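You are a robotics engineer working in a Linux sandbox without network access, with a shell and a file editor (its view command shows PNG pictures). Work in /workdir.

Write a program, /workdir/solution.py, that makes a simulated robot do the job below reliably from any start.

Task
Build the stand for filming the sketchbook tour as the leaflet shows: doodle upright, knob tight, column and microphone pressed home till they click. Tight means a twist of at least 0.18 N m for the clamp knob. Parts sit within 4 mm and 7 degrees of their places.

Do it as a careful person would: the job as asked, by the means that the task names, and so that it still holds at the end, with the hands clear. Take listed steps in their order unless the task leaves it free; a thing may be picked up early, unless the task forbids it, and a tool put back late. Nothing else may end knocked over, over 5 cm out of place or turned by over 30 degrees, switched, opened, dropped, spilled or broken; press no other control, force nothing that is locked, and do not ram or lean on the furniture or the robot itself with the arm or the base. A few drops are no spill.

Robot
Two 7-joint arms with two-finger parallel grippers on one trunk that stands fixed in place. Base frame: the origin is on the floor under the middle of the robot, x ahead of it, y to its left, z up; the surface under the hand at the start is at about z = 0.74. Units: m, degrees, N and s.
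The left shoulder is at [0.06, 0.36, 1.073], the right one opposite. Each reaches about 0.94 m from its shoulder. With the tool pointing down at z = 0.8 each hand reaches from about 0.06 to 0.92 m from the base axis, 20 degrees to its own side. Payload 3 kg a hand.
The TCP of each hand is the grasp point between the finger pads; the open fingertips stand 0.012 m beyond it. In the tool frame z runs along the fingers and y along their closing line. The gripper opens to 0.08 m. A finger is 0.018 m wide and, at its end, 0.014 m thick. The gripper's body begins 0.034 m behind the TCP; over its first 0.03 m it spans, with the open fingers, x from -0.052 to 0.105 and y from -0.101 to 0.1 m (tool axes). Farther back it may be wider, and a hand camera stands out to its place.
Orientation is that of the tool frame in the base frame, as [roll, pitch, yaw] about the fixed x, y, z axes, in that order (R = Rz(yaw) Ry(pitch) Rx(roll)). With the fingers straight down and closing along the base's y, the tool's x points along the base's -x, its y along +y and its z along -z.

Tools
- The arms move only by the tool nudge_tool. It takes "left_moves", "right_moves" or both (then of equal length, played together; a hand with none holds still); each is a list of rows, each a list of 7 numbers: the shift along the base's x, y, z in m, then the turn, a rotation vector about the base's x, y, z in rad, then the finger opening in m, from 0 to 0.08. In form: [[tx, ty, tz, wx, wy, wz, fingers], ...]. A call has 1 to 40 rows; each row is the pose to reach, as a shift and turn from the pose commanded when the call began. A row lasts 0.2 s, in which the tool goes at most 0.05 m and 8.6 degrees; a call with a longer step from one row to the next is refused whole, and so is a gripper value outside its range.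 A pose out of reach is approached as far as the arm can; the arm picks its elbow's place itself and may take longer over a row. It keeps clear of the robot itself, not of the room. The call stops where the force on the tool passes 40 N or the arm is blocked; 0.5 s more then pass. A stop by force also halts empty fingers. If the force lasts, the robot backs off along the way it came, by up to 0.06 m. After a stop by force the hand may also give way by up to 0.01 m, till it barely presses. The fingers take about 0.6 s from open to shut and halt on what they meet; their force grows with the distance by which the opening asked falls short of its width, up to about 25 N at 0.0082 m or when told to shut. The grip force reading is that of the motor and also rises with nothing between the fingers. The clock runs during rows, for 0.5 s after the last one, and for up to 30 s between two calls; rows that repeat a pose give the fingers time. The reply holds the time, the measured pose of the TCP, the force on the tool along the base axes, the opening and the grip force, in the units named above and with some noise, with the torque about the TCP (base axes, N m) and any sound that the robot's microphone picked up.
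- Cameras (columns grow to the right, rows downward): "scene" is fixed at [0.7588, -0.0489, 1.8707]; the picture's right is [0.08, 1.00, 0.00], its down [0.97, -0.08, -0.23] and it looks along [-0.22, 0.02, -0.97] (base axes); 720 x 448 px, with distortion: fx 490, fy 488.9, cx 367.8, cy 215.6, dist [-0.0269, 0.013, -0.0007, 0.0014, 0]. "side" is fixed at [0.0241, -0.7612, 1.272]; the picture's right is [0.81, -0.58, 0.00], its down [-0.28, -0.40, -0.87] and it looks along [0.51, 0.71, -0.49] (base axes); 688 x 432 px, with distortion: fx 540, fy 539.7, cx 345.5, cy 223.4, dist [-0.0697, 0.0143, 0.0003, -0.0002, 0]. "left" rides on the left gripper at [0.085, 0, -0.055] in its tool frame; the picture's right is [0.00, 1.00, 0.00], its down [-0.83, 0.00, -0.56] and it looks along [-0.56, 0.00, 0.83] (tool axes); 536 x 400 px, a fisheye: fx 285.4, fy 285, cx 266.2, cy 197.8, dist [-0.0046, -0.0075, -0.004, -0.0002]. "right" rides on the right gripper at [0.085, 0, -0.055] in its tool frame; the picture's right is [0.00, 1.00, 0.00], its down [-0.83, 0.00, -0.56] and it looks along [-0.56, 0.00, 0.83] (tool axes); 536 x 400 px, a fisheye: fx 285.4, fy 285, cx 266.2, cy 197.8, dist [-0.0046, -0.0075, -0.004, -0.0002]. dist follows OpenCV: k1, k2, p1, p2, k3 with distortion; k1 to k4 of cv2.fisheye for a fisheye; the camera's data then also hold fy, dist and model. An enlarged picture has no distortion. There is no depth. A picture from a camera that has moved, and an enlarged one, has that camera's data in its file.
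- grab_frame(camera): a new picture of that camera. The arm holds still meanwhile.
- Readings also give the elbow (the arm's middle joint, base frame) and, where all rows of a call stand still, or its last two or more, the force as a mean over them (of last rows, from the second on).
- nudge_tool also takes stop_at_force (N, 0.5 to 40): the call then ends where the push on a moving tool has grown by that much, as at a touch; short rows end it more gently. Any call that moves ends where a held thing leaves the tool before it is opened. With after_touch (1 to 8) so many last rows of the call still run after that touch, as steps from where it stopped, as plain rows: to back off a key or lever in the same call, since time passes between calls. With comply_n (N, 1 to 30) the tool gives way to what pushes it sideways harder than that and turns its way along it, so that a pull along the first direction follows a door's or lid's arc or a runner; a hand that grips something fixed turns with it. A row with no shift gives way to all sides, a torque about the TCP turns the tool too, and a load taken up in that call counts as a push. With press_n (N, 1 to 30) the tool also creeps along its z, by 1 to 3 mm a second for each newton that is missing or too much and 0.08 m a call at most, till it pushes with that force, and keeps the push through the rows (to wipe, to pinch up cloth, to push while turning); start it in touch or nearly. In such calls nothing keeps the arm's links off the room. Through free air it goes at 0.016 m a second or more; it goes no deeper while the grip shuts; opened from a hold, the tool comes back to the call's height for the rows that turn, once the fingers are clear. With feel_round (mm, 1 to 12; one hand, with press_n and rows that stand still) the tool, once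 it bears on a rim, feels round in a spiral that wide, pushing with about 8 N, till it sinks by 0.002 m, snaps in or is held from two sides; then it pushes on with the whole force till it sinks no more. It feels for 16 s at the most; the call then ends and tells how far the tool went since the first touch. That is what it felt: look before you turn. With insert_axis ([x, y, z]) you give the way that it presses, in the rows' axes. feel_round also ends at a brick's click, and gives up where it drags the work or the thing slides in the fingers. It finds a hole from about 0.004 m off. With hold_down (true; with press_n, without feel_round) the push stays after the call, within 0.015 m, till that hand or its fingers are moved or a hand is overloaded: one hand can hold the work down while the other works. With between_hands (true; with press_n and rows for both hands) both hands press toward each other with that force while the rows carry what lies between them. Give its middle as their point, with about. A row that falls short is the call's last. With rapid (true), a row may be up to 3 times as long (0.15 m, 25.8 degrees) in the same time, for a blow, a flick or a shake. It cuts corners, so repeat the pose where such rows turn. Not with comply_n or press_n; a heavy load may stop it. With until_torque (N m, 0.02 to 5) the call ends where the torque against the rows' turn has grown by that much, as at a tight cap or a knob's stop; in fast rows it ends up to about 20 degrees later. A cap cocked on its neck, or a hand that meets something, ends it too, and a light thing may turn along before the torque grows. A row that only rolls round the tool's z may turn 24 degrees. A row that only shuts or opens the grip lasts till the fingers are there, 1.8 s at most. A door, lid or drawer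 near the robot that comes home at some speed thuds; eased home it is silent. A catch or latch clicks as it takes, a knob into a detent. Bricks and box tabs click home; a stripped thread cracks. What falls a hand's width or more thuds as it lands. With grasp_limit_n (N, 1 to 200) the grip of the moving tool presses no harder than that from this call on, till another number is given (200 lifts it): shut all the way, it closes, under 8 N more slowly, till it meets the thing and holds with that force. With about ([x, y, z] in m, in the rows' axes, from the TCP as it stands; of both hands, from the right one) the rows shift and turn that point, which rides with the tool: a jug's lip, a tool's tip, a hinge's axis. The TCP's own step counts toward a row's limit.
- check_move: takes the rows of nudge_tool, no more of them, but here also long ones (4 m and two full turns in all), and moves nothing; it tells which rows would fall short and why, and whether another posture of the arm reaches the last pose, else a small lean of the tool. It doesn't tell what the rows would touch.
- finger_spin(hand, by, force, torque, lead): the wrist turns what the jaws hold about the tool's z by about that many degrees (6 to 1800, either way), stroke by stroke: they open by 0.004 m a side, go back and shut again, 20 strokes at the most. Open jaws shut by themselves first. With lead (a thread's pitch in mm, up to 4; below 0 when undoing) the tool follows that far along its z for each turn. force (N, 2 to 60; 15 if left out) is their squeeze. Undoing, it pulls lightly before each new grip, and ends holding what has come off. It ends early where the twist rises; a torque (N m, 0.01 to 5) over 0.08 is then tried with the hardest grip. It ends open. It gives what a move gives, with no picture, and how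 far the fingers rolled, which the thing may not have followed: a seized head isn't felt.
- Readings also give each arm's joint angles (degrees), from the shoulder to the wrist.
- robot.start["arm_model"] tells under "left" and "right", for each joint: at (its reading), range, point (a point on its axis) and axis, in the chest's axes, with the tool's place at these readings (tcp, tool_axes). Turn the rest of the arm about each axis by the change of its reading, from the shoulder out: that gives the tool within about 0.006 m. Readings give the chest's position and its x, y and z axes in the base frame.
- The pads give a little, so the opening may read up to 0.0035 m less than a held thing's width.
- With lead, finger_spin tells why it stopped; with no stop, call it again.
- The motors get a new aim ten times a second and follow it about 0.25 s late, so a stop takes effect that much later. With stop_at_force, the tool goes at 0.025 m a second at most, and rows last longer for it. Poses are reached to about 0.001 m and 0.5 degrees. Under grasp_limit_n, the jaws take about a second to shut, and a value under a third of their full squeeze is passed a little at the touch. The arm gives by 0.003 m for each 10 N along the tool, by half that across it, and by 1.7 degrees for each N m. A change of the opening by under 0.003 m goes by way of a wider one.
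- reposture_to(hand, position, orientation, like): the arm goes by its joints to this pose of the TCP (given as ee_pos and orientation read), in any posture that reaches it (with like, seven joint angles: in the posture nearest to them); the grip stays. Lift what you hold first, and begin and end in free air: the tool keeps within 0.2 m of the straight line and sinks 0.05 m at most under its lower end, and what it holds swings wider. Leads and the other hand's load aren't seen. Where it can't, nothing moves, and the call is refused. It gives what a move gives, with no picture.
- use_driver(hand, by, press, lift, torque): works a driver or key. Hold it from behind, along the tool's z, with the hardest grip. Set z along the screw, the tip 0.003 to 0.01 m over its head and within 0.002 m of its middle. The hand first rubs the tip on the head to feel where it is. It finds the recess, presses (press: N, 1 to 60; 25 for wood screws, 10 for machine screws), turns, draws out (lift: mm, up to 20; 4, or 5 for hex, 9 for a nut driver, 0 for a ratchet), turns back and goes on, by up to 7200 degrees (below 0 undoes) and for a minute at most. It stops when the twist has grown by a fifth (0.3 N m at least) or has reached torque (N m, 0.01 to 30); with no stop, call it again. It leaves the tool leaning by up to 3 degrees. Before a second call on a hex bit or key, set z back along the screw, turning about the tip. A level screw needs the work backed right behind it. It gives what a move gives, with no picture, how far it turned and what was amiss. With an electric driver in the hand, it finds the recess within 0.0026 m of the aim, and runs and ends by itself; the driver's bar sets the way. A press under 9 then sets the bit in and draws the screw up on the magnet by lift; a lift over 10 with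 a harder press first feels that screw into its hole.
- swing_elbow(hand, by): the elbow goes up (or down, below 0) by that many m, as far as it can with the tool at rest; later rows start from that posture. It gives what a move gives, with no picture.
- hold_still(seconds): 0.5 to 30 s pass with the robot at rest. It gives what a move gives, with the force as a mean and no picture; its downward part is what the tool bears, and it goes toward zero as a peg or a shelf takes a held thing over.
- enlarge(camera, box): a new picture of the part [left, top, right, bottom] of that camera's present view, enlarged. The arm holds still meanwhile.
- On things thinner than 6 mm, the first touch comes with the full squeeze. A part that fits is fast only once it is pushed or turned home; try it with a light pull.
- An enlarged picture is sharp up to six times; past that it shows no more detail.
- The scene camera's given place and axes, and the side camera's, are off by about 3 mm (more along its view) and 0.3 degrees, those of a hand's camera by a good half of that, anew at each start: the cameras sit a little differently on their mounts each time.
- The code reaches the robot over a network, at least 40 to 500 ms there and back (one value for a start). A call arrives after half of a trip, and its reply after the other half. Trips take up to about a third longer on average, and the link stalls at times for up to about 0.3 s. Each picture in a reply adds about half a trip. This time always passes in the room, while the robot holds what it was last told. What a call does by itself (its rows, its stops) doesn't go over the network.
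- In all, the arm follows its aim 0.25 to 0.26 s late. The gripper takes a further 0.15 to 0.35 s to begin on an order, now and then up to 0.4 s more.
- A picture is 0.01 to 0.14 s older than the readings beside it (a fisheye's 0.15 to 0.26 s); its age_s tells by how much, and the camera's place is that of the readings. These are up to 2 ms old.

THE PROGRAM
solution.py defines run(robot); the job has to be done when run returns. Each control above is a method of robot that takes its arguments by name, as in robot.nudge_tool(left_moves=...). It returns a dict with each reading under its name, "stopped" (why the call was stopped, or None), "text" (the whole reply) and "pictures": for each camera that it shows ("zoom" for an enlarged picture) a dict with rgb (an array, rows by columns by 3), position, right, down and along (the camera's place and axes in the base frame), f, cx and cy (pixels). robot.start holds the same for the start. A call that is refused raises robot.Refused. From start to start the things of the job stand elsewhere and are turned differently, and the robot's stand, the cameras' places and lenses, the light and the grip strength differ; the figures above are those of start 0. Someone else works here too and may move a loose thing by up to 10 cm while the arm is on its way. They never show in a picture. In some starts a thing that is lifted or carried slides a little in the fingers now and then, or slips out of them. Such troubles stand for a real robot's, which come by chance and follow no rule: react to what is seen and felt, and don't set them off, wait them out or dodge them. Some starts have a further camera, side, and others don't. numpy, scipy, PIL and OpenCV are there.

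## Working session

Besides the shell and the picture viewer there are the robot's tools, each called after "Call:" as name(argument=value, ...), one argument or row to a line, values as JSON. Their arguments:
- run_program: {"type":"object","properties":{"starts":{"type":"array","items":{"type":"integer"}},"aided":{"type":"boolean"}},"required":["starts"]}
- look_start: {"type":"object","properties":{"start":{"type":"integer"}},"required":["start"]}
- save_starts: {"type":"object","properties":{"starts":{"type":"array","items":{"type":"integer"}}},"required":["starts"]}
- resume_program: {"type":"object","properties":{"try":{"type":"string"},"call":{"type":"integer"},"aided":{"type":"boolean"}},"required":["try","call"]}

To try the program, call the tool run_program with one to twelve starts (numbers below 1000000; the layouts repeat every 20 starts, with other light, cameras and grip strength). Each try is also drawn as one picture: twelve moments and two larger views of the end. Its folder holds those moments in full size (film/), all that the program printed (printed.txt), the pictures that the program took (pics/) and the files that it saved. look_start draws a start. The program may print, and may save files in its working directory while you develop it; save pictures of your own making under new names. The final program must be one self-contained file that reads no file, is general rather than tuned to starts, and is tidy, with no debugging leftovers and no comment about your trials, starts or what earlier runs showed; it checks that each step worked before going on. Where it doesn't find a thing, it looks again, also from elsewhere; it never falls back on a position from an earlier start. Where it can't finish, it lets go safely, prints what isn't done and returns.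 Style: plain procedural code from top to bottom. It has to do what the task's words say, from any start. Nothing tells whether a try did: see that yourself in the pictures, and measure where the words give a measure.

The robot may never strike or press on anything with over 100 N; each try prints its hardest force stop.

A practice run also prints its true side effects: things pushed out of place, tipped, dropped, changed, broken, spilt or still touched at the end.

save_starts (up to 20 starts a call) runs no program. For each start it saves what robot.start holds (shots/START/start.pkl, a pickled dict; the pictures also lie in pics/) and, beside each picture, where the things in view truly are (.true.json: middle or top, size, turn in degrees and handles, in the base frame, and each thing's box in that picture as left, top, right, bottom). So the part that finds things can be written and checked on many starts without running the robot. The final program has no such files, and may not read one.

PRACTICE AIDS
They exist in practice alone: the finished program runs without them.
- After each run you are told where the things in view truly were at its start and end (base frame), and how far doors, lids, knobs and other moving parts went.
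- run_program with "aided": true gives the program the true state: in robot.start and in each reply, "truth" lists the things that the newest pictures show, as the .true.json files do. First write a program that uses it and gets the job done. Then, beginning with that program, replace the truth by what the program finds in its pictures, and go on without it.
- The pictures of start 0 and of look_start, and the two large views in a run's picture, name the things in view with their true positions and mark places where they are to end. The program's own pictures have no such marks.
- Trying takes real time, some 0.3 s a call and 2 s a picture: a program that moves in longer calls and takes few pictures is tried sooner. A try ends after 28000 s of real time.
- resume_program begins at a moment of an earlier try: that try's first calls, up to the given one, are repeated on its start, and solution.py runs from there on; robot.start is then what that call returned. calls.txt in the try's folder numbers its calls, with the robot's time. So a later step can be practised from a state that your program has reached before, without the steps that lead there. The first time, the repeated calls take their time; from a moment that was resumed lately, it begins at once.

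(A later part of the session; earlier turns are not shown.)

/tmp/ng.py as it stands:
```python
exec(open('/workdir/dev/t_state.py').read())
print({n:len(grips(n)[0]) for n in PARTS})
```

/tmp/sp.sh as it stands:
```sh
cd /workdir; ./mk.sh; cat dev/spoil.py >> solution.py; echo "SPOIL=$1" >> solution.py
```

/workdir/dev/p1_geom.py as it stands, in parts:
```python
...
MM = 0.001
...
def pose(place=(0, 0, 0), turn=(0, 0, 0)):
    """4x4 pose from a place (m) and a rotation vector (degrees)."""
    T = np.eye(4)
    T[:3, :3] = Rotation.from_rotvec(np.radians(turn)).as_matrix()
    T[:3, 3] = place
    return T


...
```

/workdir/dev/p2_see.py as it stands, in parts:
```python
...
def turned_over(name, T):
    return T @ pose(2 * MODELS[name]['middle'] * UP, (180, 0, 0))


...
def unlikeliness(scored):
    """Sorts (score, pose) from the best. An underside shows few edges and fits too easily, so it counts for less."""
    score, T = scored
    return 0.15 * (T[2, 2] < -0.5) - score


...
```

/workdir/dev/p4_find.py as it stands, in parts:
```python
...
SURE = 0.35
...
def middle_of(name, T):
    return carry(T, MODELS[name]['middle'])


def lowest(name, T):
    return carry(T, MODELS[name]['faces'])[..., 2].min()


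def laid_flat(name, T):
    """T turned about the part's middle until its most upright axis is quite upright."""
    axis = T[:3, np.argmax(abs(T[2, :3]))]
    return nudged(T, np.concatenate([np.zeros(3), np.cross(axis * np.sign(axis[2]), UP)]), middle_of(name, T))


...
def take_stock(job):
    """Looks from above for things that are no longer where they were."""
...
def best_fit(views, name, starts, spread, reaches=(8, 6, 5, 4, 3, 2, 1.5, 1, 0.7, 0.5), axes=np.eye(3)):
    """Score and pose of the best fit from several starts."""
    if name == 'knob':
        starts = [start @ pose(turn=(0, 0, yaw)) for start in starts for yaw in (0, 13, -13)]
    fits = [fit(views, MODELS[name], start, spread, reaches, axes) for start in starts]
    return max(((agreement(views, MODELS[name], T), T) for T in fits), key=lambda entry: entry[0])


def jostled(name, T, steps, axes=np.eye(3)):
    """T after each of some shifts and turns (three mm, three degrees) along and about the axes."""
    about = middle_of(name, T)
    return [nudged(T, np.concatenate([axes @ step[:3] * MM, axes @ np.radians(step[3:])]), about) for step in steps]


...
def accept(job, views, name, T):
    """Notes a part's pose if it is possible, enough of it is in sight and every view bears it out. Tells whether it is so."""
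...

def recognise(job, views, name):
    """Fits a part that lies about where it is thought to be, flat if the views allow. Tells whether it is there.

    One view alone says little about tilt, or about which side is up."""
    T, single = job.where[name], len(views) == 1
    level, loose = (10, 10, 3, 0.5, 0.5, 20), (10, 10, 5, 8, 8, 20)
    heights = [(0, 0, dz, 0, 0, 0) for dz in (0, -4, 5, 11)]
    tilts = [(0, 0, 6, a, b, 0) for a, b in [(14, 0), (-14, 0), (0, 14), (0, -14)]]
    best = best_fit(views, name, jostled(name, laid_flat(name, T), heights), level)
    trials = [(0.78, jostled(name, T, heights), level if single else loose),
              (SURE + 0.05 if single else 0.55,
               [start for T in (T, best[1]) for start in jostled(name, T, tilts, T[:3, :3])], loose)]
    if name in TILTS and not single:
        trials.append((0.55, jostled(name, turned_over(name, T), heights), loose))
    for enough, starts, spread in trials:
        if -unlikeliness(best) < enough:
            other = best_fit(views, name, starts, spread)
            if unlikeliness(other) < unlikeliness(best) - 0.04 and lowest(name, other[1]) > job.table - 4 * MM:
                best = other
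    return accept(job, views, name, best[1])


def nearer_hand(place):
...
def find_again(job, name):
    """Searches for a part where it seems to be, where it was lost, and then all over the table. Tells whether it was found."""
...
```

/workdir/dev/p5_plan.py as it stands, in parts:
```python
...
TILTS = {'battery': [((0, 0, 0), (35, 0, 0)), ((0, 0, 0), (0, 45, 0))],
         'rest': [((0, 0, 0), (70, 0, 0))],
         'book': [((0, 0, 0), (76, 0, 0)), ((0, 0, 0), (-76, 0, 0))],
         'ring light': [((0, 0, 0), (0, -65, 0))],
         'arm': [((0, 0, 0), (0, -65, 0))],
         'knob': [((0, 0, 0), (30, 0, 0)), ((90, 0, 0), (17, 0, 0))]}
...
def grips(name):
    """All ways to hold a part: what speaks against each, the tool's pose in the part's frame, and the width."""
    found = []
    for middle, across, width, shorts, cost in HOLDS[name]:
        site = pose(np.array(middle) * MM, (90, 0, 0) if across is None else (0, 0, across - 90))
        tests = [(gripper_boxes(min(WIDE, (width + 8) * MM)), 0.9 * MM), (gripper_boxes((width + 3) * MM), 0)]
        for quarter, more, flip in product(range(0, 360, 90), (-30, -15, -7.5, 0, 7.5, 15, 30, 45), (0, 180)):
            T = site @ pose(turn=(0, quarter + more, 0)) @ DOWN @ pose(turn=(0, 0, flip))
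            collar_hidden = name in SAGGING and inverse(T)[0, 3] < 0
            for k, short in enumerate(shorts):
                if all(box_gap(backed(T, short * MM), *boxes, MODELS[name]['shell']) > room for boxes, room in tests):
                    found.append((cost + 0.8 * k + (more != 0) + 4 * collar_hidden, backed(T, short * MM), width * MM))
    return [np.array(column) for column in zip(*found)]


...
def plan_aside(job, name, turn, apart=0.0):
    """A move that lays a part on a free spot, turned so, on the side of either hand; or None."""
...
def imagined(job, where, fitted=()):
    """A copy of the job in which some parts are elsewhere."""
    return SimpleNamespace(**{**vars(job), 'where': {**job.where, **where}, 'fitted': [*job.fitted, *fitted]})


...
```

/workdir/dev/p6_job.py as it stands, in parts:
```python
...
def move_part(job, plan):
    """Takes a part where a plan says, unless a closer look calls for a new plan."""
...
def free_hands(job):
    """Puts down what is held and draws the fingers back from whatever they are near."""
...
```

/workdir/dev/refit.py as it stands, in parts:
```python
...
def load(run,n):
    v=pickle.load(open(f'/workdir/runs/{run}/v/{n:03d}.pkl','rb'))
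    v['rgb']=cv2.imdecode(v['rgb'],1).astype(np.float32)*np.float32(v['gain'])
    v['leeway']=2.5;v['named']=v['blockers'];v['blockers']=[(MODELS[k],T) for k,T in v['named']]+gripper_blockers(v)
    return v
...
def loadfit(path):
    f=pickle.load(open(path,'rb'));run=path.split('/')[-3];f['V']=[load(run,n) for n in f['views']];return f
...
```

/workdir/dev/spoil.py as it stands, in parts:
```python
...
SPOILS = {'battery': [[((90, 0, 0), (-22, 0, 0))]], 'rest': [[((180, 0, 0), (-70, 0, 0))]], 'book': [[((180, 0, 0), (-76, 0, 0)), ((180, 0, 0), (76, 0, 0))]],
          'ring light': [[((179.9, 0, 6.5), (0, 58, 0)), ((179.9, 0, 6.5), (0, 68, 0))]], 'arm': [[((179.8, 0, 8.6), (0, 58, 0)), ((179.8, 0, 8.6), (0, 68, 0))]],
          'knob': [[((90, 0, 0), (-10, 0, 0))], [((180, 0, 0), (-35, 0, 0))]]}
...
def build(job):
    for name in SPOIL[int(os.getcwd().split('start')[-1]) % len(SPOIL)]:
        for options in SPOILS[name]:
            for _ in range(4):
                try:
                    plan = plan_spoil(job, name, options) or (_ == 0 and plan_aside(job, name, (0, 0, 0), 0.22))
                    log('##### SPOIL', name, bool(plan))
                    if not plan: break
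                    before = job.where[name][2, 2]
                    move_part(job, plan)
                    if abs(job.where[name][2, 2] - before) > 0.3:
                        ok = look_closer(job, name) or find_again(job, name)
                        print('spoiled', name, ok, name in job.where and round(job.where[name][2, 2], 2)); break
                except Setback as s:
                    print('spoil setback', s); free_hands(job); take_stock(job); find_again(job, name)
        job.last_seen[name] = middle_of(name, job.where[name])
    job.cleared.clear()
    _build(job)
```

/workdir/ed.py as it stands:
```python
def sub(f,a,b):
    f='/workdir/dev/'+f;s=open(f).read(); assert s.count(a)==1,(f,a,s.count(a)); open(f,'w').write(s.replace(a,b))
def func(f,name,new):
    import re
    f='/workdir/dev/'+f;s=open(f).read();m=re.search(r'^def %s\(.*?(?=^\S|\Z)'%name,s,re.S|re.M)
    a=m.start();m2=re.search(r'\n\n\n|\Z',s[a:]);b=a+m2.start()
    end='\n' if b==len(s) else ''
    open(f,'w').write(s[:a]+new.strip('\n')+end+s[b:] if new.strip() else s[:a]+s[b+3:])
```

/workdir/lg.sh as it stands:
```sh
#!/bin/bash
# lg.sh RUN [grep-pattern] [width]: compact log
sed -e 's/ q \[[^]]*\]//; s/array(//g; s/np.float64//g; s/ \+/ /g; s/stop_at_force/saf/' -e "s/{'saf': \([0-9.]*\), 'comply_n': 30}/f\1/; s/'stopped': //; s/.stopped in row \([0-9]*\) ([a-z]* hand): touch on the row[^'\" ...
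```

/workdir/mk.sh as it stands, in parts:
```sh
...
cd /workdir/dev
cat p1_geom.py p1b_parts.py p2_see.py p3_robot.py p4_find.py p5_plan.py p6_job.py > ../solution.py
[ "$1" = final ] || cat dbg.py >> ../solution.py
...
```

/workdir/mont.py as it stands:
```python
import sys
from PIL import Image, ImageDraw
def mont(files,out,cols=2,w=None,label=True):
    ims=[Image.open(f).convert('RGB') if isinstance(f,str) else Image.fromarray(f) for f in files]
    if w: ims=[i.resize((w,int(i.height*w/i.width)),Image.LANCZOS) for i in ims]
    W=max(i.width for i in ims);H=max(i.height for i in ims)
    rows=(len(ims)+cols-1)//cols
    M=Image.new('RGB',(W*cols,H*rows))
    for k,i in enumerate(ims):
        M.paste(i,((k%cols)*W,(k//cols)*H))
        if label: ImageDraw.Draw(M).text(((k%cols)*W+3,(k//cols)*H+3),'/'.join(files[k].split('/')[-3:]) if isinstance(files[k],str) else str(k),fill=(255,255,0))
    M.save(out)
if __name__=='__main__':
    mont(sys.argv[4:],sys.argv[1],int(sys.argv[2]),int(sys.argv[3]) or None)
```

```bash
cd /workdir; sed -i 's/(gripper_boxes((width + 3) \* MM), 0)\]/(gripper_boxes((width + 4) * MM), 0)]/' dev/p5_plan.py; OMP_NUM_THREADS=1 python3 /tmp/ng.py; sed -i 's/(gripper_boxes((width + 4) \* MM), 0)\]/(gripper_boxes((width + 3) * MM), -0.4 * MM)]/' dev/p5_plan.py; OMP_NUM_THREADS=1 python3 /tmp/ng.py
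cat > /tmp/rc.py <<'E'
exec(open('/workdir/dev/t_state.py').read())
import time
files=sorted(glob.glob(f'/workdir/runs/{sys.argv[1]}/v/*_recognise_*.fit'));n=0
for p in files:
    f=pickle.load(open(p,'rb'))
    if f['name'] not in TILTS or len(f['views'])<2 or (f['score']>0.57 and f['T'][2,2]>0): continue
    f=loadfit(p);job=SimpleNamespace(where={f['name']:f['T']},table=0.74)
    name=f['name'];hs=[(0,0,dz,0,0,0) for dz in (0,-4,5,11)]
    s,T=best_fit(f['V'],name,jostled(name,turned_over(name,f['T']),hs),(10,10,5,8,8,20))
    print(p.split('runs/')[1],'was %.2f z%.1f'%(f['score'],f['T'][2,2]),'over %.2f z%.1f'%(s,T[2,2]),'SWAP' if unlikeliness((s,T))<unlikeliness((f['score'],f['T']))-0.04 else '',flush=True)
E
(OMP_NUM_THREADS=1 timeout 400 python3 /tmp/rc.py '029_*' > /tmp/d1.txt & OMP_NUM_THREADS=1 timeout 400 python3 /tmp/rc.py '02[567]_*' > /tmp/d2.txt; wait); cat /tmp/d1.txt | cut -c5-; echo; wc -l /tmp/d2.txt; grep -v battery /tmp/d2.txt | cut -c5- | head -30; grep SWAP /tmp/d2.txt
```

```text
{'battery': 574, 'rest': 303, 'book': 1304, 'column': 662, 'long spacer': 704, 'ring light': 300, 'short spacer': 688, 'arm': 270, 'knob': 320, 'microphone': 302, 'camera': 384}
{'battery': 574, 'rest': 303, 'book': 1304, 'column': 662, 'long spacer': 704, 'ring light': 302, 'short spacer': 688, 'arm': 270, 'knob': 320, 'microphone': 306, 'camera': 384}
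start107/v/237_recognise_ringlight.fit was 0.55 z1.0 over 0.47 z-1.0 
start107/v/291_recognise_arm.fit was 0.53 z1.0 over 0.34 z-1.0 
start84/v/075_recognise_rest.fit was 0.76 z-1.0 over 0.34 z1.0 
start84/v/122_recognise_ringlight.fit was 0.39 z1.0 over 0.47 z-1.0 
start84/v/142_recognise_ringlight.fit was 0.37 z1.0 over 0.44 z-1.0 
start84/v/162_recognise_ringlight.fit was 0.38 z1.0 over 0.48 z-1.0 
start84/v/183_recognise_ringlight.fit was 0.37 z1.0 over 0.45 z-1.0 
start84/v/228_recognise_knob.fit was 0.56 z1.0 over 0.48 z-1.0 
start84/v/278_recognise_knob.fit was 0.67 z-1.0 over 0.53 z1.0 
start84/v/320_recognise_rest.fit was 0.75 z-1.0 over 0.33 z1.0 
start84/v/326_recognise_rest.fit was 0.80 z-1.0 over 0.32 z1.0 
start84/v/508_recognise_ringlight.fit was 0.38 z1.0 over 0.45 z-1.0 
start84/v/514_recognise_ringlight.fit was 0.44 z1.0 over 0.55 z-1.0 
start85/v/071_recognise_book.fit was 0.57 z1.0 over 0.07 z-1.0 
start85/v/084_recognise_book.fit was 0.49 z1.0 over 0.07 z-1.0 
start85/v/111_recognise_book.fit was 0.61 z-1.0 over 0.13 z1.0 
start85/v/120_recognise_arm.fit was 0.49 z1.0 over 0.27 z-1.0 
start85/v/126_recognise_arm.fit was 0.55 z1.0 over 0.22 z-1.0 
start85/v/146_recognise_arm.fit was 0.55 z-1.0 over 0.27 z1.0 
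start85/v/203_recognise_battery.fit was 0.83 z-0.0 over 0.85 z0.0 
start85/v/284_recognise_book.fit was 0.79 z-1.0 over 0.15 z1.0 
start85/v/290_recognise_book.fit was 0.76 z-1.0 over 0.12 z1.0 
start85/v/296_recognise_book.fit was 0.70 z-1.0 over 0.09 z1.0 
start85/v/305_recognise_book.fit was 0.79 z-1.0 over 0.12 z1.0 
start85/v/314_recognise_book.fit was 0.78 z-1.0 over 0.13 z1.0 
start85/v/320_recognise_book.fit was 0.78 z-1.0 over 0.12 z1.0 
start85/v/329_recognise_book.fit was 0.78 z-1.0 over 0.12 z1.0 
start85/v/338_recognise_book.fit was 0.80 z-1.0 over 0.12 z1.0 
start85/v/347_recognise_book.fit was 0.79 z-1.0 over 0.12 z1.0 
start85/v/356_recognise_book.fit was 0.79 z-1.0 over 0.13 z1.0 
start85/v/365_recognise_book.fit was 0.78 z-1.0 over 0.12 z1.0 
start85/v/374_recognise_book.fit was 0.79 z-1.0 over 0.11 z1.0 
start85/v/383_recognise_book.fit was 0.78 z-1.0 over 0.12 z1.0 
start85/v/392_recognise_book.fit was 0.79 z-1.0 over 0.11 z1.0 
start85/v/401_recognise_book.fit was 0.78 z-1.0 over 0.12 z1.0 
start85/v/410_recognise_book.fit was 0.79 z-1.0 over 0.12 z1.0 
start85/v/419_recognise_book.fit was 0.53 z-1.0 over 0.12 z1.0 
start85/v/425_recognise_book.fit was 0.80 z-1.0 over 0.13 z1.0 
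start85/v/574_recognise_ringlight.fit was 0.55 z1.0 over 0.41 z-1.0 
start85/v/676_recognise_arm.fit was 0.55 z-1.0 over 0.24 z1.0 
start85/v/684_recognise_arm.fit was 0.64 z-1.0 over 0.35 z1.0 
start85/v/719_recognise_arm.fit was 0.53 z-1.0 over 0.23 z1.0 
start85/v/726_recognise_arm.fit was 0.59 z-1.0 over 0.29 z1.0 
start85/v/751_recognise_arm.fit was 0.52 z-1.0 over 0.23 z1.0 
start85/v/758_recognise_arm.fit was 0.59 z-1.0 over 0.30 z1.0 
start85/v/784_recognise_arm.fit was 0.49 z-1.0 over 0.22 z1.0 
start85/v/791_recognise_arm.fit was 0.63 z-1.0 over 0.31 z1.0 
start88/v/092_recognise_book.fit was 0.78 z-1.0 over 0.10 z1.0 
start88/v/120_recognise_arm.fit was 0.18 z-1.0 over 0.09 z1.0 SWAP
start88/v/126_recognise_arm.fit was 0.17 z-1.0 over 0.09 z1.0 SWAP
start88/v/162_recognise_battery.fit was 0.82 z-0.0 over 0.64 z-0.1 
start88/v/266_recognise_book.fit was 0.83 z-1.0 over 0.10 z1.0 
start88/v/272_recognise_book.fit was 0.74 z-1.0 over 0.14 z1.0 

39 /tmp/d2.txt
start59/v/178_recognise_book.fit was 0.37 z1.0 over 0.10 z-1.0 
start59/v/349_recognise_arm.fit was 0.48 z1.0 over 0.32 z-1.0 
start62/v/145_recognise_rest.fit was 0.56 z1.0 over 0.53 z-1.0 
start62/v/329_recognise_arm.fit was 0.51 z1.0 over 0.37 z-1.0 
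start62/v/332_recognise_arm.fit was 0.51 z1.0 over 0.36 z-1.0 
start62/v/354_recognise_arm.fit was 0.50 z1.0 over 0.29 z-1.0 
start62/v/360_recognise_arm.fit was 0.53 z1.0 over 0.48 z-1.0 
start62/v/363_recognise_arm.fit was 0.53 z1.0 over 0.41 z-1.0 
start63/v/306_recognise_arm.fit was 0.56 z1.0 over 0.27 z-1.0 
start64/v/107_recognise_rest.fit was 0.73 z-1.0 over 0.67 z1.0 SWAP
start64/v/113_recognise_rest.fit was 0.64 z-1.0 over 0.61 z1.0 SWAP
start64/v/169_recognise_rest.fit was 0.58 z-1.0 over 0.59 z1.0 SWAP
start64/v/291_recognise_ringlight.fit was 0.52 z1.0 over 0.44 z-1.0 
start64/v/328_recognise_ringlight.fit was 0.55 z1.0 over 0.45 z-1.0 
start64/v/398_recognise_arm.fit was 0.36 z-1.0 over 0.52 z1.0 SWAP
start64/v/412_recognise_arm.fit was 0.55 z1.0 over 0.28 z-1.0 
start65/v/246_recognise_arm.fit was 0.56 z1.0 over 0.39 z-1.0 
start67/v/276_recognise_ringlight.fit was 0.51 z1.0 over 0.42 z-1.0 
start67/v/330_recognise_arm.fit was 0.56 z1.0 over 0.37 z-1.0 
start68/v/224_recognise_ringlight.fit was 0.55 z1.0 over 0.47 z-1.0 
start59/v/248_recognise_arm.fit was 0.50 z1.0 over 0.39 z-1.0 
start59/v/277_recognise_arm.fit was 0.46 z1.0 over 0.29 z-1.0 
start59/v/283_recognise_arm.fit was 0.49 z1.0 over 0.38 z-1.0 
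start68/v/212_recognise_ringlight.fit was 0.55 z1.0 over 0.45 z-1.0 
start68/v/269_recognise_arm.fit was 0.54 z1.0 over 0.38 z-1.0 
start69/v/116_recognise_rest.fit was 0.27 z1.0 over 0.46 z-1.0 
start69/v/306_recognise_arm.fit was 0.57 z1.0 over 0.44 z-1.0 
start71/v/081_recognise_rest.fit was 0.57 z1.0 over 0.57 z-1.0 
start71/v/262_recognise_arm.fit was 0.50 z1.0 over 0.34 z-1.0 
start74/v/194_recognise_ringlight.fit was 0.52 z1.0 over 0.46 z-1.0 
025_start64/v/107_recognise_rest.fit was 0.73 z-1.0 over 0.67 z1.0 SWAP
025_start64/v/113_recognise_rest.fit was 0.64 z-1.0 over 0.61 z1.0 SWAP
025_start64/v/169_recognise_rest.fit was 0.58 z-1.0 over 0.59 z1.0 SWAP
025_start64/v/398_recognise_arm.fit was 0.36 z-1.0 over 0.52 z1.0 SWAP
```

```bash
cd /workdir; ./lg.sh 029_start85 'recognise book|plan book|SETB' 170 | sed -n '12,44p'; ./lg.sh 029_start88 'SPOIL|recognise arm|plan arm|SETB|heard|sight arm' 170 | head -24; python3 mont.py /tmp/m.png 3 530 runs/029_start84/v/093_measure_grip_ringlight.jpg runs/029_start84/v/122_recognise_ringlight.jpg runs/029_start84/v/125_recognise_ringlight.jpg runs/029_start88/v/120_recognise_arm.jpg runs/029_start88/v/126_recognise_arm.jpg runs/029_start85/v/726_recognise_arm.jpg
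```

```text
fit recognise book v [68, 71] x4 score 0.57 moved [-2.85 4.68 2.02] [-0.03 0.81 0.15] err [0.5 -0.3 -0.9]
plan book ('left', 'ASIDE', 'cost 17.2', 'tcp', [-0. , 33.8, 12.7]), 'pick', [-102., -30., 6.]), 'place', [-90., 74., -0.]), 'fall', (0.0))
fit recognise book v [76] x4 score 0.47 moved [3.37 -5.51 -1.89] [-0.58 0.45 0.08] err [3.3 -5.7 -2.6]
fit recognise book v [76] x4 score 0.48 moved [3.49 -6. -2.21] [-0.59 0.39 -0.24] err [3.5 -6.2 -3.]
plan book None
fit recognise book v [81, 84] x4 score 0.64 moved [-3.22 5.41 1.51] [-0.66 0.01 -0.31] err [0.1 -0.3 -1.1]
fit recognise book v [81, 84] x4 score 0.49 moved [-2.69 5.3 1.49] [-0.14 0.95 -0.06] err [0.7 -0.4 -1.1]
plan book None
plan book ('right', 'ASIDE', 'cost 14.7', 'tcp', [-0. , -31.4, 8.6]), 'pick', [78., 29., -6.]), 'place', [-45., 52., 52.]), 'fall', (0.0))
fit recognise book v [87] x4 score 0.55 moved [-0.86 -0.06 1.05] [0.36 0.01 0.27] err [-0.7 -0.3 -0.1]
fit recognise book v [87] x4 score 0.53 moved [-0.77 -0.94 1.44] [0.63 -0.06 0.45] err [-0.6 -1.2 0.3]
plan book ('right', 'ASIDE', 'cost 14.7', 'tcp', [-0. , -31.4, 8.6]), 'pick', [78., 30., -6.]), 'place', [-45., 52., 52.]), 'fall', (0.0))
fit recognise book v [87, 90] x4 score 0.58 moved [0.18 -0.46 0.47] [0.22 0.01 -0.01] err [-0.6 -0.8 0.4]
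fit recognise book v [87, 90] x4 score 0.58 moved [0.18 -0.49 0.49] [-0.05 0.05 -0.03] err [-0.6 -0.8 0.4]
plan book ('right', 'ASIDE', 'cost 14.7', 'tcp', [-0. , -31.4, 8.6]), 'pick', [78., 30., -6.]), 'place', [-45., 52., 52.]), 'fall', (0.0))
fit recognise book v [108, 111] x4 score 0.77 moved [3.07 -3.28 -0.19] [-0.39 -0.01 -0.25] err [0.1 -0.3 -0.]
fit recognise book v [108, 111] x4 score 0.61 moved [2.51 -2.44 -0.58] [-2.81 -1.29 -0.83] err [-0.5 0.6 -0.4]
fit recognise book v [281, 284] x4 score 0.79 moved [-0.08 -0.22 0.14] [0.02 0.09 0.] err [-0. -0.5 0.1]
plan book None
plan book None
plan book None
plan book None
plan book ('right', 'ASIDE', 'cost 16.1', 'tcp', [0. , 33.2, -9.7]), 'pick', [-45., 21., 21.]), 'place', [45., 52., -52.]), 'fall', (0.0))
fit recognise book v [287] x4 score 0.76 moved [0.46 -0.15 0.77] [-0.16 0.22 0.1] err [0.4 -0.7 0.9]
fit recognise book v [287] x4 score 0.76 moved [0.47 -0.16 0.78] [-0.16 0.2 0.13] err [0.5 -0.7 0.9]
plan book ('right', 'ASIDE', 'cost 16.1', 'tcp', [0. , 33.2, -9.7]), 'pick', [-45., 21., 21.]), 'place', [45., 52., -52.]), 'fall', (0.0))
fit recognise book v [287, 290] x4 score 0.72 moved [-0.04 -0.9 1.96] [-0.27 0.28 -0.01] err [0.4 -1.6 2.8]
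fit recognise book v [287, 290] x4 score 0.76 moved [-0.1 -1.05 2.27] [-1.58 1.87 0.19] err [0.3 -1.7 3.1]
plan book None
plan book None
plan book None
plan book None
plan book ('right', 'ASIDE', 'cost 18.3', 'tcp', [0. , -36.5, -8.5]), 'pick', [-46., 30., 34.]), 'place', [90., 59., 0.]), 'fall', (0.0))
sight arm scene [('0.63', [0.552, -0.206, 0.755], 1.0), ('0.19', [0.527, -0.291, 0.754], 1.0)]
##### SPOIL book True
plan arm None
plan arm None
plan arm None
plan arm ('left', 'ASIDE', 'cost 17.9', 'tcp', [-31. , -0. , 15.9]), 'pick', [-107., -15., 4.]), 'place', [90., -92., -0.]), 'fall', (0.0))
##### SPOIL arm True
fit recognise arm v [95] x4 score 0.53 moved [-0.65 -0.07 -0.39] [-0.14 0.2 0.03] err [0. -0.6 -0.2]
fit recognise arm v [95] x4 score 0.53 moved [-0.63 -0.15 -0.47] [-0.06 0.26 -0.01] err [0. -0.7 -0.3]
plan arm ('left', 'ASIDE', 'cost 15.9', 'tcp', [-31. , -0. , 15.9]), 'pick', [-107., -15., 5.]), 'place', [90., -92., -0.]), 'fall', (0.0))
fit recognise arm v [95, 98] x4 score 0.61 moved [-0.28 0.47 0.65] [-0.2 0.12 0.08] err [-0.3 -0.1 0.4]
fit recognise arm v [95, 98] x4 score 0.61 moved [-0.28 0.48 0.66] [-0.05 -0.05 0.08] err [-0.3 -0.1 0.4]
plan arm ('left', 'ASIDE', 'cost 16.1', 'tcp', [-31. , -0. , 15.9]), 'pick', [-107., -15., 4.]), 'place', [90., -92., -0.]), 'fall', (0.0))
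fit recognise arm v [117, 120] x4 score 0.16 moved [-3.27 2.63 6.33] [0.34 0.08 -1.66] err [-3.3 23.6 6.2]
fit recognise arm v [117, 120] x4 score 0.15 moved [-2.12 2.02 4.75] [2.47 -1.21 1.18] err [-2.1 23. 4.6]
fit recognise arm v [117, 120] x8 score 0.18 moved [-1.73 3. 9.48] [-0.69 -12.35 -0.84] err [-1.7 24.6 3.3]
fit recognise arm v [123, 126] x4 score 0.15 moved [-2. 1.72 2.62] [-0.19 0.04 -1.96] err [-2. 22.7 2.5]
fit recognise arm v [123, 126] x4 score 0.15 moved [-6.22 -1.55 11.89] [-1.61 4.54 0.61] err [-6.2 19.4 11.7]
fit recognise arm v [123, 126] x8 score 0.17 moved [-2.18 3.48 9.22] [-0.74 -11.95 -0.57] err [-2.2 25.1 3.1]
sight arm 129 [('0.56', [0.739, 0.318, 0.747], -1.0), ('0.33', [0.739, 0.316, 0.755], 1.0)]
##### SPOIL battery True
sight arm scene [('0.55', [0.738, 0.321, 0.75], -1.0), ('0.36', [0.74, 0.321, 0.754], 1.0)]
SETBACK the book is not where it was
SETBACK the fingers did not close on the book
```

View /tmp/m.png

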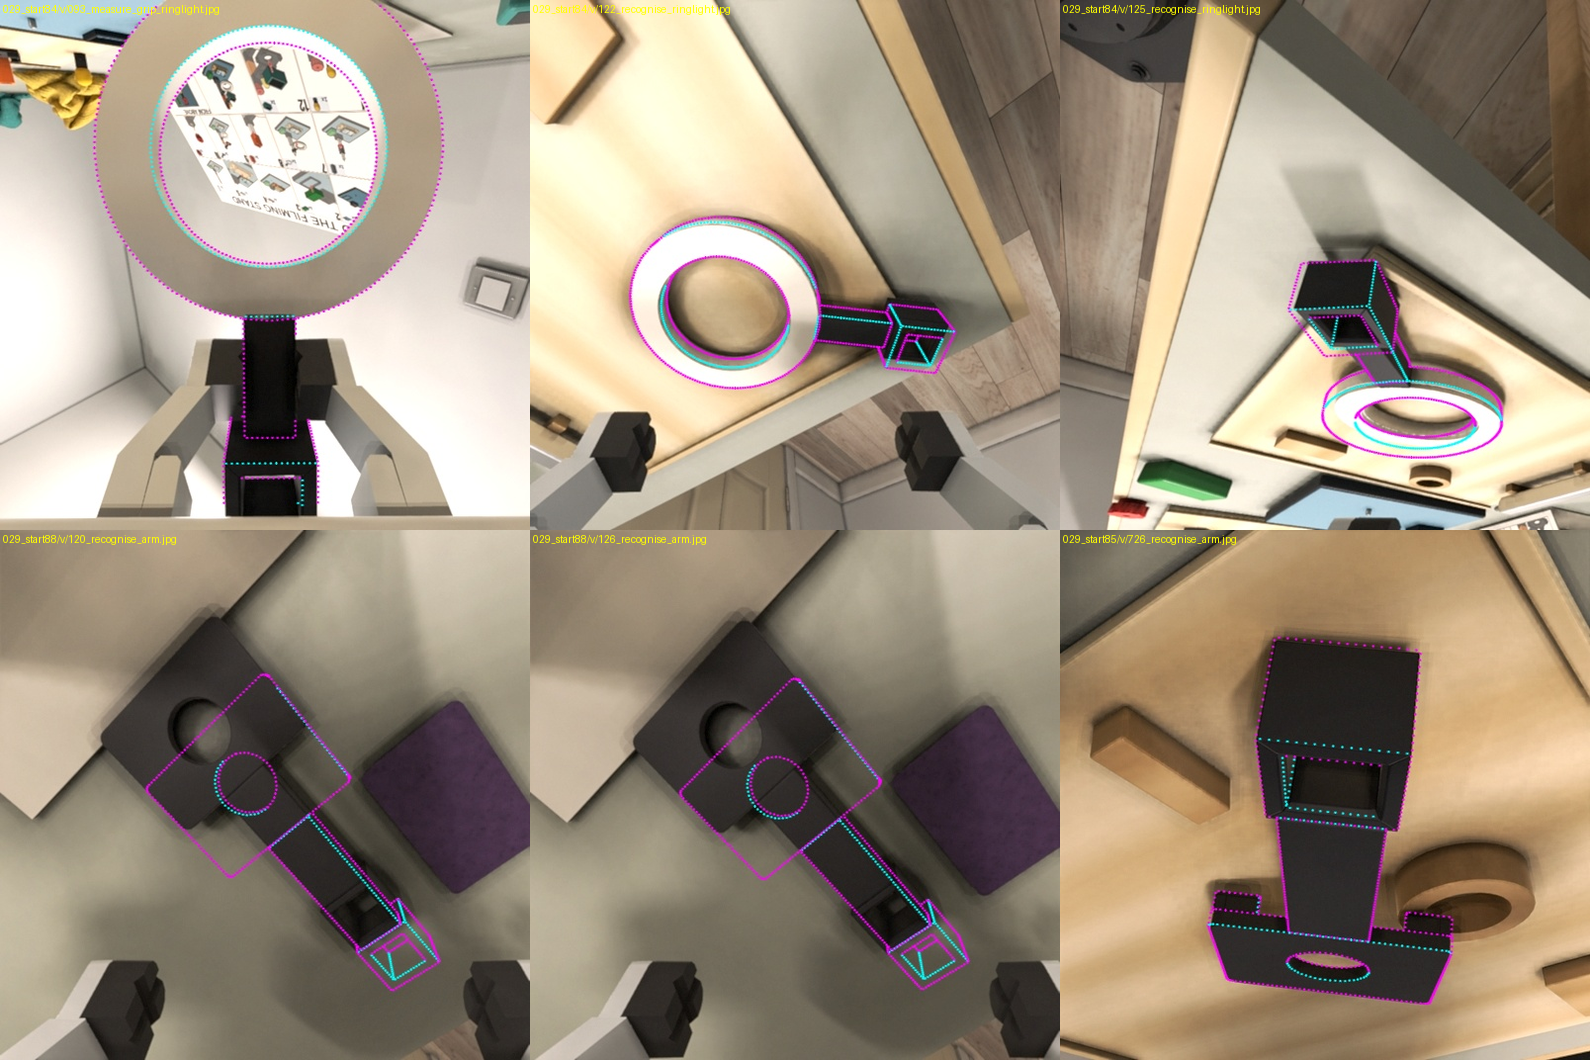

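```bash
cd /workdir; PYTHONPATH=. python3 - <<'E'
from ed import *
func('p4_find.py','recognise','''def recognise(job, views, name):
    """Fits a part that lies about where it is thought to be, flat if the views allow. Tells whether it is there.

    One view alone says little about tilt, or about which side is up. The rest's plain underside fits too easily."""
    T, single = job.where[name], len(views) == 1
    level, loose = (10, 10, 3, 0.5, 0.5, 20), (10, 10, 5, 8, 8, 20)
    heights = [(0, 0, dz, 0, 0, 0) for dz in (0, -4, 5, 11)]
    tilts = [(0, 0, 6, a, b, 0) for a, b in [(14, 0), (-14, 0), (0, 14), (0, -14)]]
    score, best = best_fit(views, name, jostled(name, laid_flat(name, T), heights), level)
    trials = [(0.78, jostled(name, T, heights), level if single else loose),
              (SURE + 0.05 if single else 0.55, [start for T in (T, best) for start in jostled(name, T, tilts, T[:3, :3])], loose)]
    for enough, starts, spread in trials:
        if score < enough:
            tilted_score, tilted = best_fit(views, name, starts, spread)
            if tilted_score > score + 0.04 and lowest(name, tilted) > job.table - 4 * MM:
                score, best = tilted_score, tilted
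    if name in TILTS and not single and (score < 0.55 or best[2, 2] < -0.5):
        over_score, over = best_fit(views, name, jostled(name, turned_over(name, best), heights), loose)
        if abs(over[2, 2]) > 0.5 and over_score + (0.15 if name == 'rest' else 0.04) * over[2, 2] > score:
            best = over
    return accept(job, views, name, best)
''')
s=open('dev/spoil.py').read()
s=s.replace("        for options in SPOILS[name]:","        if name[0] == '-':\n            name = name[1:]\n            for _ in range(3):\n                if name not in job.cleared:\n                    try: move_part(job, plan_aside(imagined(job, {k: job.where[k] @ pose((2, 0, 0)) for k in ()}), name, (0, 0, 0), 0.4))\n                    except Setback as s: print('spoil setback', s); free_hands(job); take_stock(job); find_again(job, name)\n            print('moved', name, middle_of(name, job.where[name])); continue\n        for options in SPOILS[name]:")
open('dev/spoil.py','w').write(s)
E
bash /tmp/sp.sh "[['-book','ring light','knob'],['-book','arm','battery'],['rest','-book','ring light']]"; python3 -c "print([s%3 for s in (84,88,86,90)])"
```

```text
2462 ../solution.py
[0, 1, 2, 0]
```

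Call:
run_program(
  starts=[84,88,86,90],
  aided=true,
)

```text
start 84: the program ran to its end; ended at 1580 s after 737 calls; force stops 0; side effects: none; picture: runs/030_start84/film.png
truly, at the start (base frame, m): long spacer middle [0.416, -0.263, 0.776], turned 30.0 degrees; ring light middle [0.48, 0.315, 0.757], turned -93.0 degrees; short spacer middle [0.558, -0.381, 0.763], turned -167.0 degrees; camera arm middle [0.527, -0.266, 0.757], turned 14.0 degrees; small camera middle [0.725, 0.281, 0.758], turned 68.0 degrees; battery pack middle [0.371, 0.015, 0.75], turned -124.0 degrees; book rest middle [0.439, -0.475, 0.75], turned -21.0 degrees; open doodle book middle [0.41, -0.346, 0.758], turned -90.0 degrees; square column middle [0.624, 0.257, 0.763], turned -109.0 degrees; clamp knob middle [0.338, -0.152, 0.749], turned 78.0 degrees; microphone middle [0.632, -0.247, 0.767], turned 28.0 degrees; filming stand base middle [0.56, 0.0, 0.762], turned -90.0 degrees; stand parts board middle [0.514, 0.255, 0.749], turned -93.0 degrees; stand parts board middle [0.51, -0.275, 0.747], turned -90.0 degrees; filming stand leaflet middle [0.824, -0.05, 0.873], turned -88.0 degrees
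truly, at the end (base frame, m): long spacer middle [0.63, 0.0, 0.818], turned 0.0 degrees; ring light middle [0.561, 0.0, 0.859], turned -90.0 degrees; short spacer middle [0.63, 0.0, 0.888], turned -90.0 degrees; camera arm middle [0.575, 0.0, 0.916], turned -90.0 degrees; small camera middle [0.531, 0.0, 0.917], turned 90.0 degrees; battery pack middle [0.616, -0.062, 0.766], turned 90.0 degrees; book rest middle [0.531, 0.001, 0.766], turned 90.0 degrees; open doodle book middle [0.531, 0.001, 0.776], turned -90.0 degrees; square column middle [0.63, 0.0, 0.847], turned -90.0 degrees; clamp knob middle [0.63, 0.0, 0.936], turned 32.0 degrees; microphone middle [0.583, 0.0, 0.936], turned 52.0 degrees
moved book [ 0.48 -0.62  0.74]
spoiled ring light True 1.0
spoiled knob True 0.01
spoiled knob True -1.0
Setback: the ring light is not where it was
Setback: the knob is not where it was
The stand is built.

start 88: the program ran to its end; ended at 1002 s after 500 calls; force stops 0; side effects: none; picture: runs/030_start88/film.png
truly, at the start (base frame, m): long spacer middle [0.339, -0.386, 0.77], turned -171.0 degrees; ring light middle [0.429, 0.361, 0.757], turned -64.0 degrees; short spacer middle [0.454, -0.39, 0.758], turned 131.0 degrees; camera arm middle [0.551, -0.205, 0.757], turned -17.0 degrees; small camera middle [0.341, -0.043, 0.758], turned 158.0 degrees; battery pack middle [0.352, 0.042, 0.75], turned 164.0 degrees; book rest middle [0.383, -0.174, 0.756], turned 69.0 degrees; open doodle book middle [0.36, -0.295, 0.758], turned -90.0 degrees; square column middle [0.55, 0.308, 0.763], turned -110.0 degrees; clamp knob middle [0.741, -0.22, 0.749], turned -30.0 degrees; microphone middle [0.583, -0.341, 0.767], turned -95.0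 degrees; filming stand leaflet middle [0.732, 0.04, 0.873], turned -89.0 degrees; filming stand base middle [0.51, 0.05, 0.762], turned -90.0 degrees; stand parts board middle [0.46, -0.225, 0.747], turned -90.0 degrees; stand parts board middle [0.44, 0.301, 0.749], turned -90.0 degrees; yellow t-shirt middle [0.661, -0.528, 0.777], its own corners (two of the hem, then the upper outer ends) [[0.58, -0.484, 0.742], [0.748, -0.459, 0.752], [0.726, -0.514, 0.741], [0.626, -0.529, 0.741]], the middle of its top edge [0.748, -0.589, 0.746], 19% lying open
truly, at the end (base frame, m): long spacer middle [0.58, 0.05, 0.818], turned -90.0 degrees; ring light middle [0.512, 0.05, 0.857], turned -90.0 degrees; short spacer middle [0.58, 0.05, 0.888], turned 180.0 degrees; camera arm middle [0.701, 0.341, 0.747], turned 179.0 degrees; small camera middle [0.341, -0.043, 0.758], turned 158.0 degrees; battery pack middle [0.566, -0.011, 0.766], turned -90.0 degrees; book rest middle [0.48, 0.051, 0.766], turned 90.0 degrees; open doodle book middle [0.48, 0.051, 0.776], turned -90.0 degrees; square column middle [0.58, 0.05, 0.847], turned -90.0 degrees; clamp knob middle [0.741, -0.22, 0.749], turned -30.0 degrees; microphone middle [0.583, -0.341, 0.767], turned -95.0 degrees; stand parts board middle [0.44, 0.301, 0.749], turned -90.0 degrees; filming stand leaflet middle [0.732, 0.04, 0.873], turned -89.0 degrees; filming stand base middle [0.51, 0.05, 0.762], turned -90.0 degrees
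moved book [ 0.74 -0.34  0.75]
spoiled arm True -1.0
spoiled battery True 0.0
Setback: the arm is not where it was
Setback: the arm is not where it was
Setback: the arm is not where it was
CAPPED

start 86: the program ran to its end; ended at 840 s after 450 calls; force stops 0; side effects: none; picture: runs/030_start86/film.png
truly, at the start (base frame, m): long spacer middle [0.349, -0.086, 0.77], turned 141.0 degrees; ring light middle [0.461, 0.283, 0.757], turned -92.0 degrees; short spacer middle [0.779, -0.393, 0.758], turned 8.0 degrees; camera arm middle [0.629, -0.313, 0.757], turned -146.0 degrees; small camera middle [0.489, 0.116, 0.765], turned -178.0 degrees; battery pack middle [0.377, 0.007, 0.75], turned 106.0 degrees; book rest middle [0.459, -0.252, 0.756], turned -167.0 degrees; open doodle book middle [0.41, -0.395, 0.758], turned -90.0 degrees; square column middle [0.606, 0.228, 0.763], turned -118.0 degrees; clamp knob middle [0.452, -0.512, 0.749], turned -122.0 degrees; microphone middle [0.677, -0.182, 0.761], turned -56.0 degrees; stand parts board middle [0.496, 0.224, 0.749], turned -92.0 degrees; stand parts board middle [0.51, -0.325, 0.747], turned -90.0 degrees; filming stand base middle [0.56, -0.05, 0.762], turned -90.0 degrees; filming stand leaflet middle [0.829, 0.032, 0.873], turned -90.0 degrees
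truly, at the end (base frame, m): long spacer middle [0.63, -0.05, 0.818], turned -180.0 degrees; ring light middle [0.452, 0.286, 0.753], turned -133.0 degrees; short spacer middle [0.779, -0.393, 0.758], turned 8.0 degrees; camera arm middle [0.629, -0.313, 0.757], turned -146.0 degrees; small camera middle [0.489, 0.116, 0.765], turned -178.0 degrees; battery pack middle [0.616, -0.112, 0.766], turned 90.0 degrees; book rest middle [0.53, -0.05, 0.766], turned -90.0 degrees; open doodle book middle [0.53, -0.049, 0.776], turned -90.0 degrees; square column middle [0.63, -0.05, 0.847], turned -90.0 degrees; clamp knob middle [0.452, -0.512, 0.749], turned -122.0 degrees; microphone middle [0.677, -0.182, 0.761], turned -56.0 degrees; stand parts board middle [0.496, 0.224, 0.749], turned -92.0 degrees
spoiled rest True -1.0
moved book [ 0.46 -0.64  0.74]
spoiled ring light True -1.0
Setback: the rest is not where it was
Setback: the rest slipped out of the fingers
Setback: the ring light is not where it was
Setback: the ring light is not where it was
Setback: the ring light is not where it was
CAPPED

start 90: the program ran to its end; ended at 879 s after 337 calls; force stops 0; side effects: none; picture: runs/030_start90/film.png
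truly, at the start (base frame, m): long spacer middle [0.34, -0.311, 0.776], turned -22.0 degrees; ring light middle [0.332, 0.22, 0.757], turned 35.0 degrees; short spacer middle [0.387, -0.277, 0.763], turned 162.0 degrees; camera arm middle [0.602, -0.342, 0.757], turned -48.0 degrees; small camera middle [0.372, -0.029, 0.758], turned -97.0 degrees; battery pack middle [0.496, 0.162, 0.756], turned 153.0 degrees; book rest middle [0.444, -0.396, 0.756], turned 104.0 degrees; open doodle book middle [0.36, -0.445, 0.758], turned -90.0 degrees; square column middle [0.558, 0.162, 0.763], turned -104.0 degrees; clamp knob middle [0.347, -0.556, 0.749], turned -30.0 degrees; microphone middle [0.64, -0.093, 0.761], turned -137.0 degrees; stand parts board middle [0.46, -0.375, 0.747], turned -90.0 degrees; filming stand base middle [0.51, -0.1, 0.762], turned -90.0 degrees; filming stand leaflet middle [0.794, -0.062, 0.873], turned -89.0 degrees; yellow t-shirt middle [0.661, -0.678, 0.777], its own corners (two of the hem, then the upper outer ends) [[0.58, -0.634, 0.742], [0.748, -0.609, 0.752], [0.726, -0.664, 0.741], [0.626, -0.679, 0.741]], the middle of its top edge [0.748, -0.739, 0.746], 19% lying open; stand parts board middle [0.448, 0.155, 0.749], turned -90.0 degrees
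truly, at the end (base frame, m): long spacer middle [0.34, -0.311, 0.776], turned -22.0 degrees; ring light middle [0.435, 0.114, 0.759], turned 13.0 degrees; short spacer middle [0.387, -0.277, 0.763], turned 162.0 degrees; camera arm middle [0.602, -0.342, 0.757], turned -48.0 degrees; small camera middle [0.372, -0.029, 0.758], turned -97.0 degrees; battery pack middle [0.496, 0.162, 0.756], turned 153.0 degrees; book rest middle [0.444, -0.396, 0.756], turned 104.0 degrees; open doodle book middle [0.399, -0.66, 0.743], turned 0.0 degrees; square column middle [0.558, 0.162, 0.763], turned -124.0 degrees; clamp knob middle [0.614, 0.021, 0.754], turned 90.0 degrees; microphone middle [0.64, -0.093, 0.761], turned -137.0 degrees; stand parts board middle [0.46, -0.375, 0.747], turned -90.0 degrees; yellow t-shirt middle [0.661, -0.678, 0.777], its own corners (two of the hem, then the upper outer ends) [[0.58, -0.634, 0.742], [0.748, -0.609, 0.752], [0.726, -0.664, 0.741], [0.626, -0.679, 0.741]], the middle of its top edge [0.748, -0.739, 0.746], 19% lying open
moved book [ 0.4  -0.66  0.75]
spoiled ring light True 0.98
spoiled knob True -0.01
spoiled knob False False
Traceback (most recent call last):
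  File "solution.py", line 2458, in run
    try: _run(robot)
         ~~~~^^^^^^^
  File "solution.py", line 2346, in run
    build(job)
    ~~~~~^^^^^
  File "solution.py", line 2502, in build
    job.last_seen[name] = middle_of(name, job.where[name])
                                          ~~~~~~~~~^^^^^^
KeyError: 'knob'
```

```bash
cd /workdir && ls && cat mk.sh && wc -l dev/p*.py && ls runs | tail -20
```

```text
__pycache__
dev
ed.py
lg.sh
mk.sh
mont.py
pics
runs
shots
solution.py
start0
truth.py
#!/bin/bash
# mk.sh [final]  builds solution.py
cd /workdir/dev
cat p1_geom.py p1b_parts.py p2_see.py p3_robot.py p4_find.py p5_plan.py p6_job.py > ../solution.py
[ "$1" = final ] || cat dbg.py >> ../solution.py
[ -n "$2" ] && echo "RESUME='$2'" >> ../solution.py
python3 -m py_compile ../solution.py && wc -l ../solution.py
   179 dev/p1_geom.py
   113 dev/p1b_parts.py
   396 dev/p2_see.py
   400 dev/p3_robot.py
   446 dev/p4_find.py
   354 dev/p5_plan.py
   463 dev/p6_job.py
  2351 total
027_start79
027_start80
027_start81
027_start82
028_start100
028_start101
028_start102
028_start103
028_start104
028_start105
028_start106
028_start107
029_start107
029_start84
029_start85
029_start88
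030_start84
030_start86
030_start88
030_start90
```

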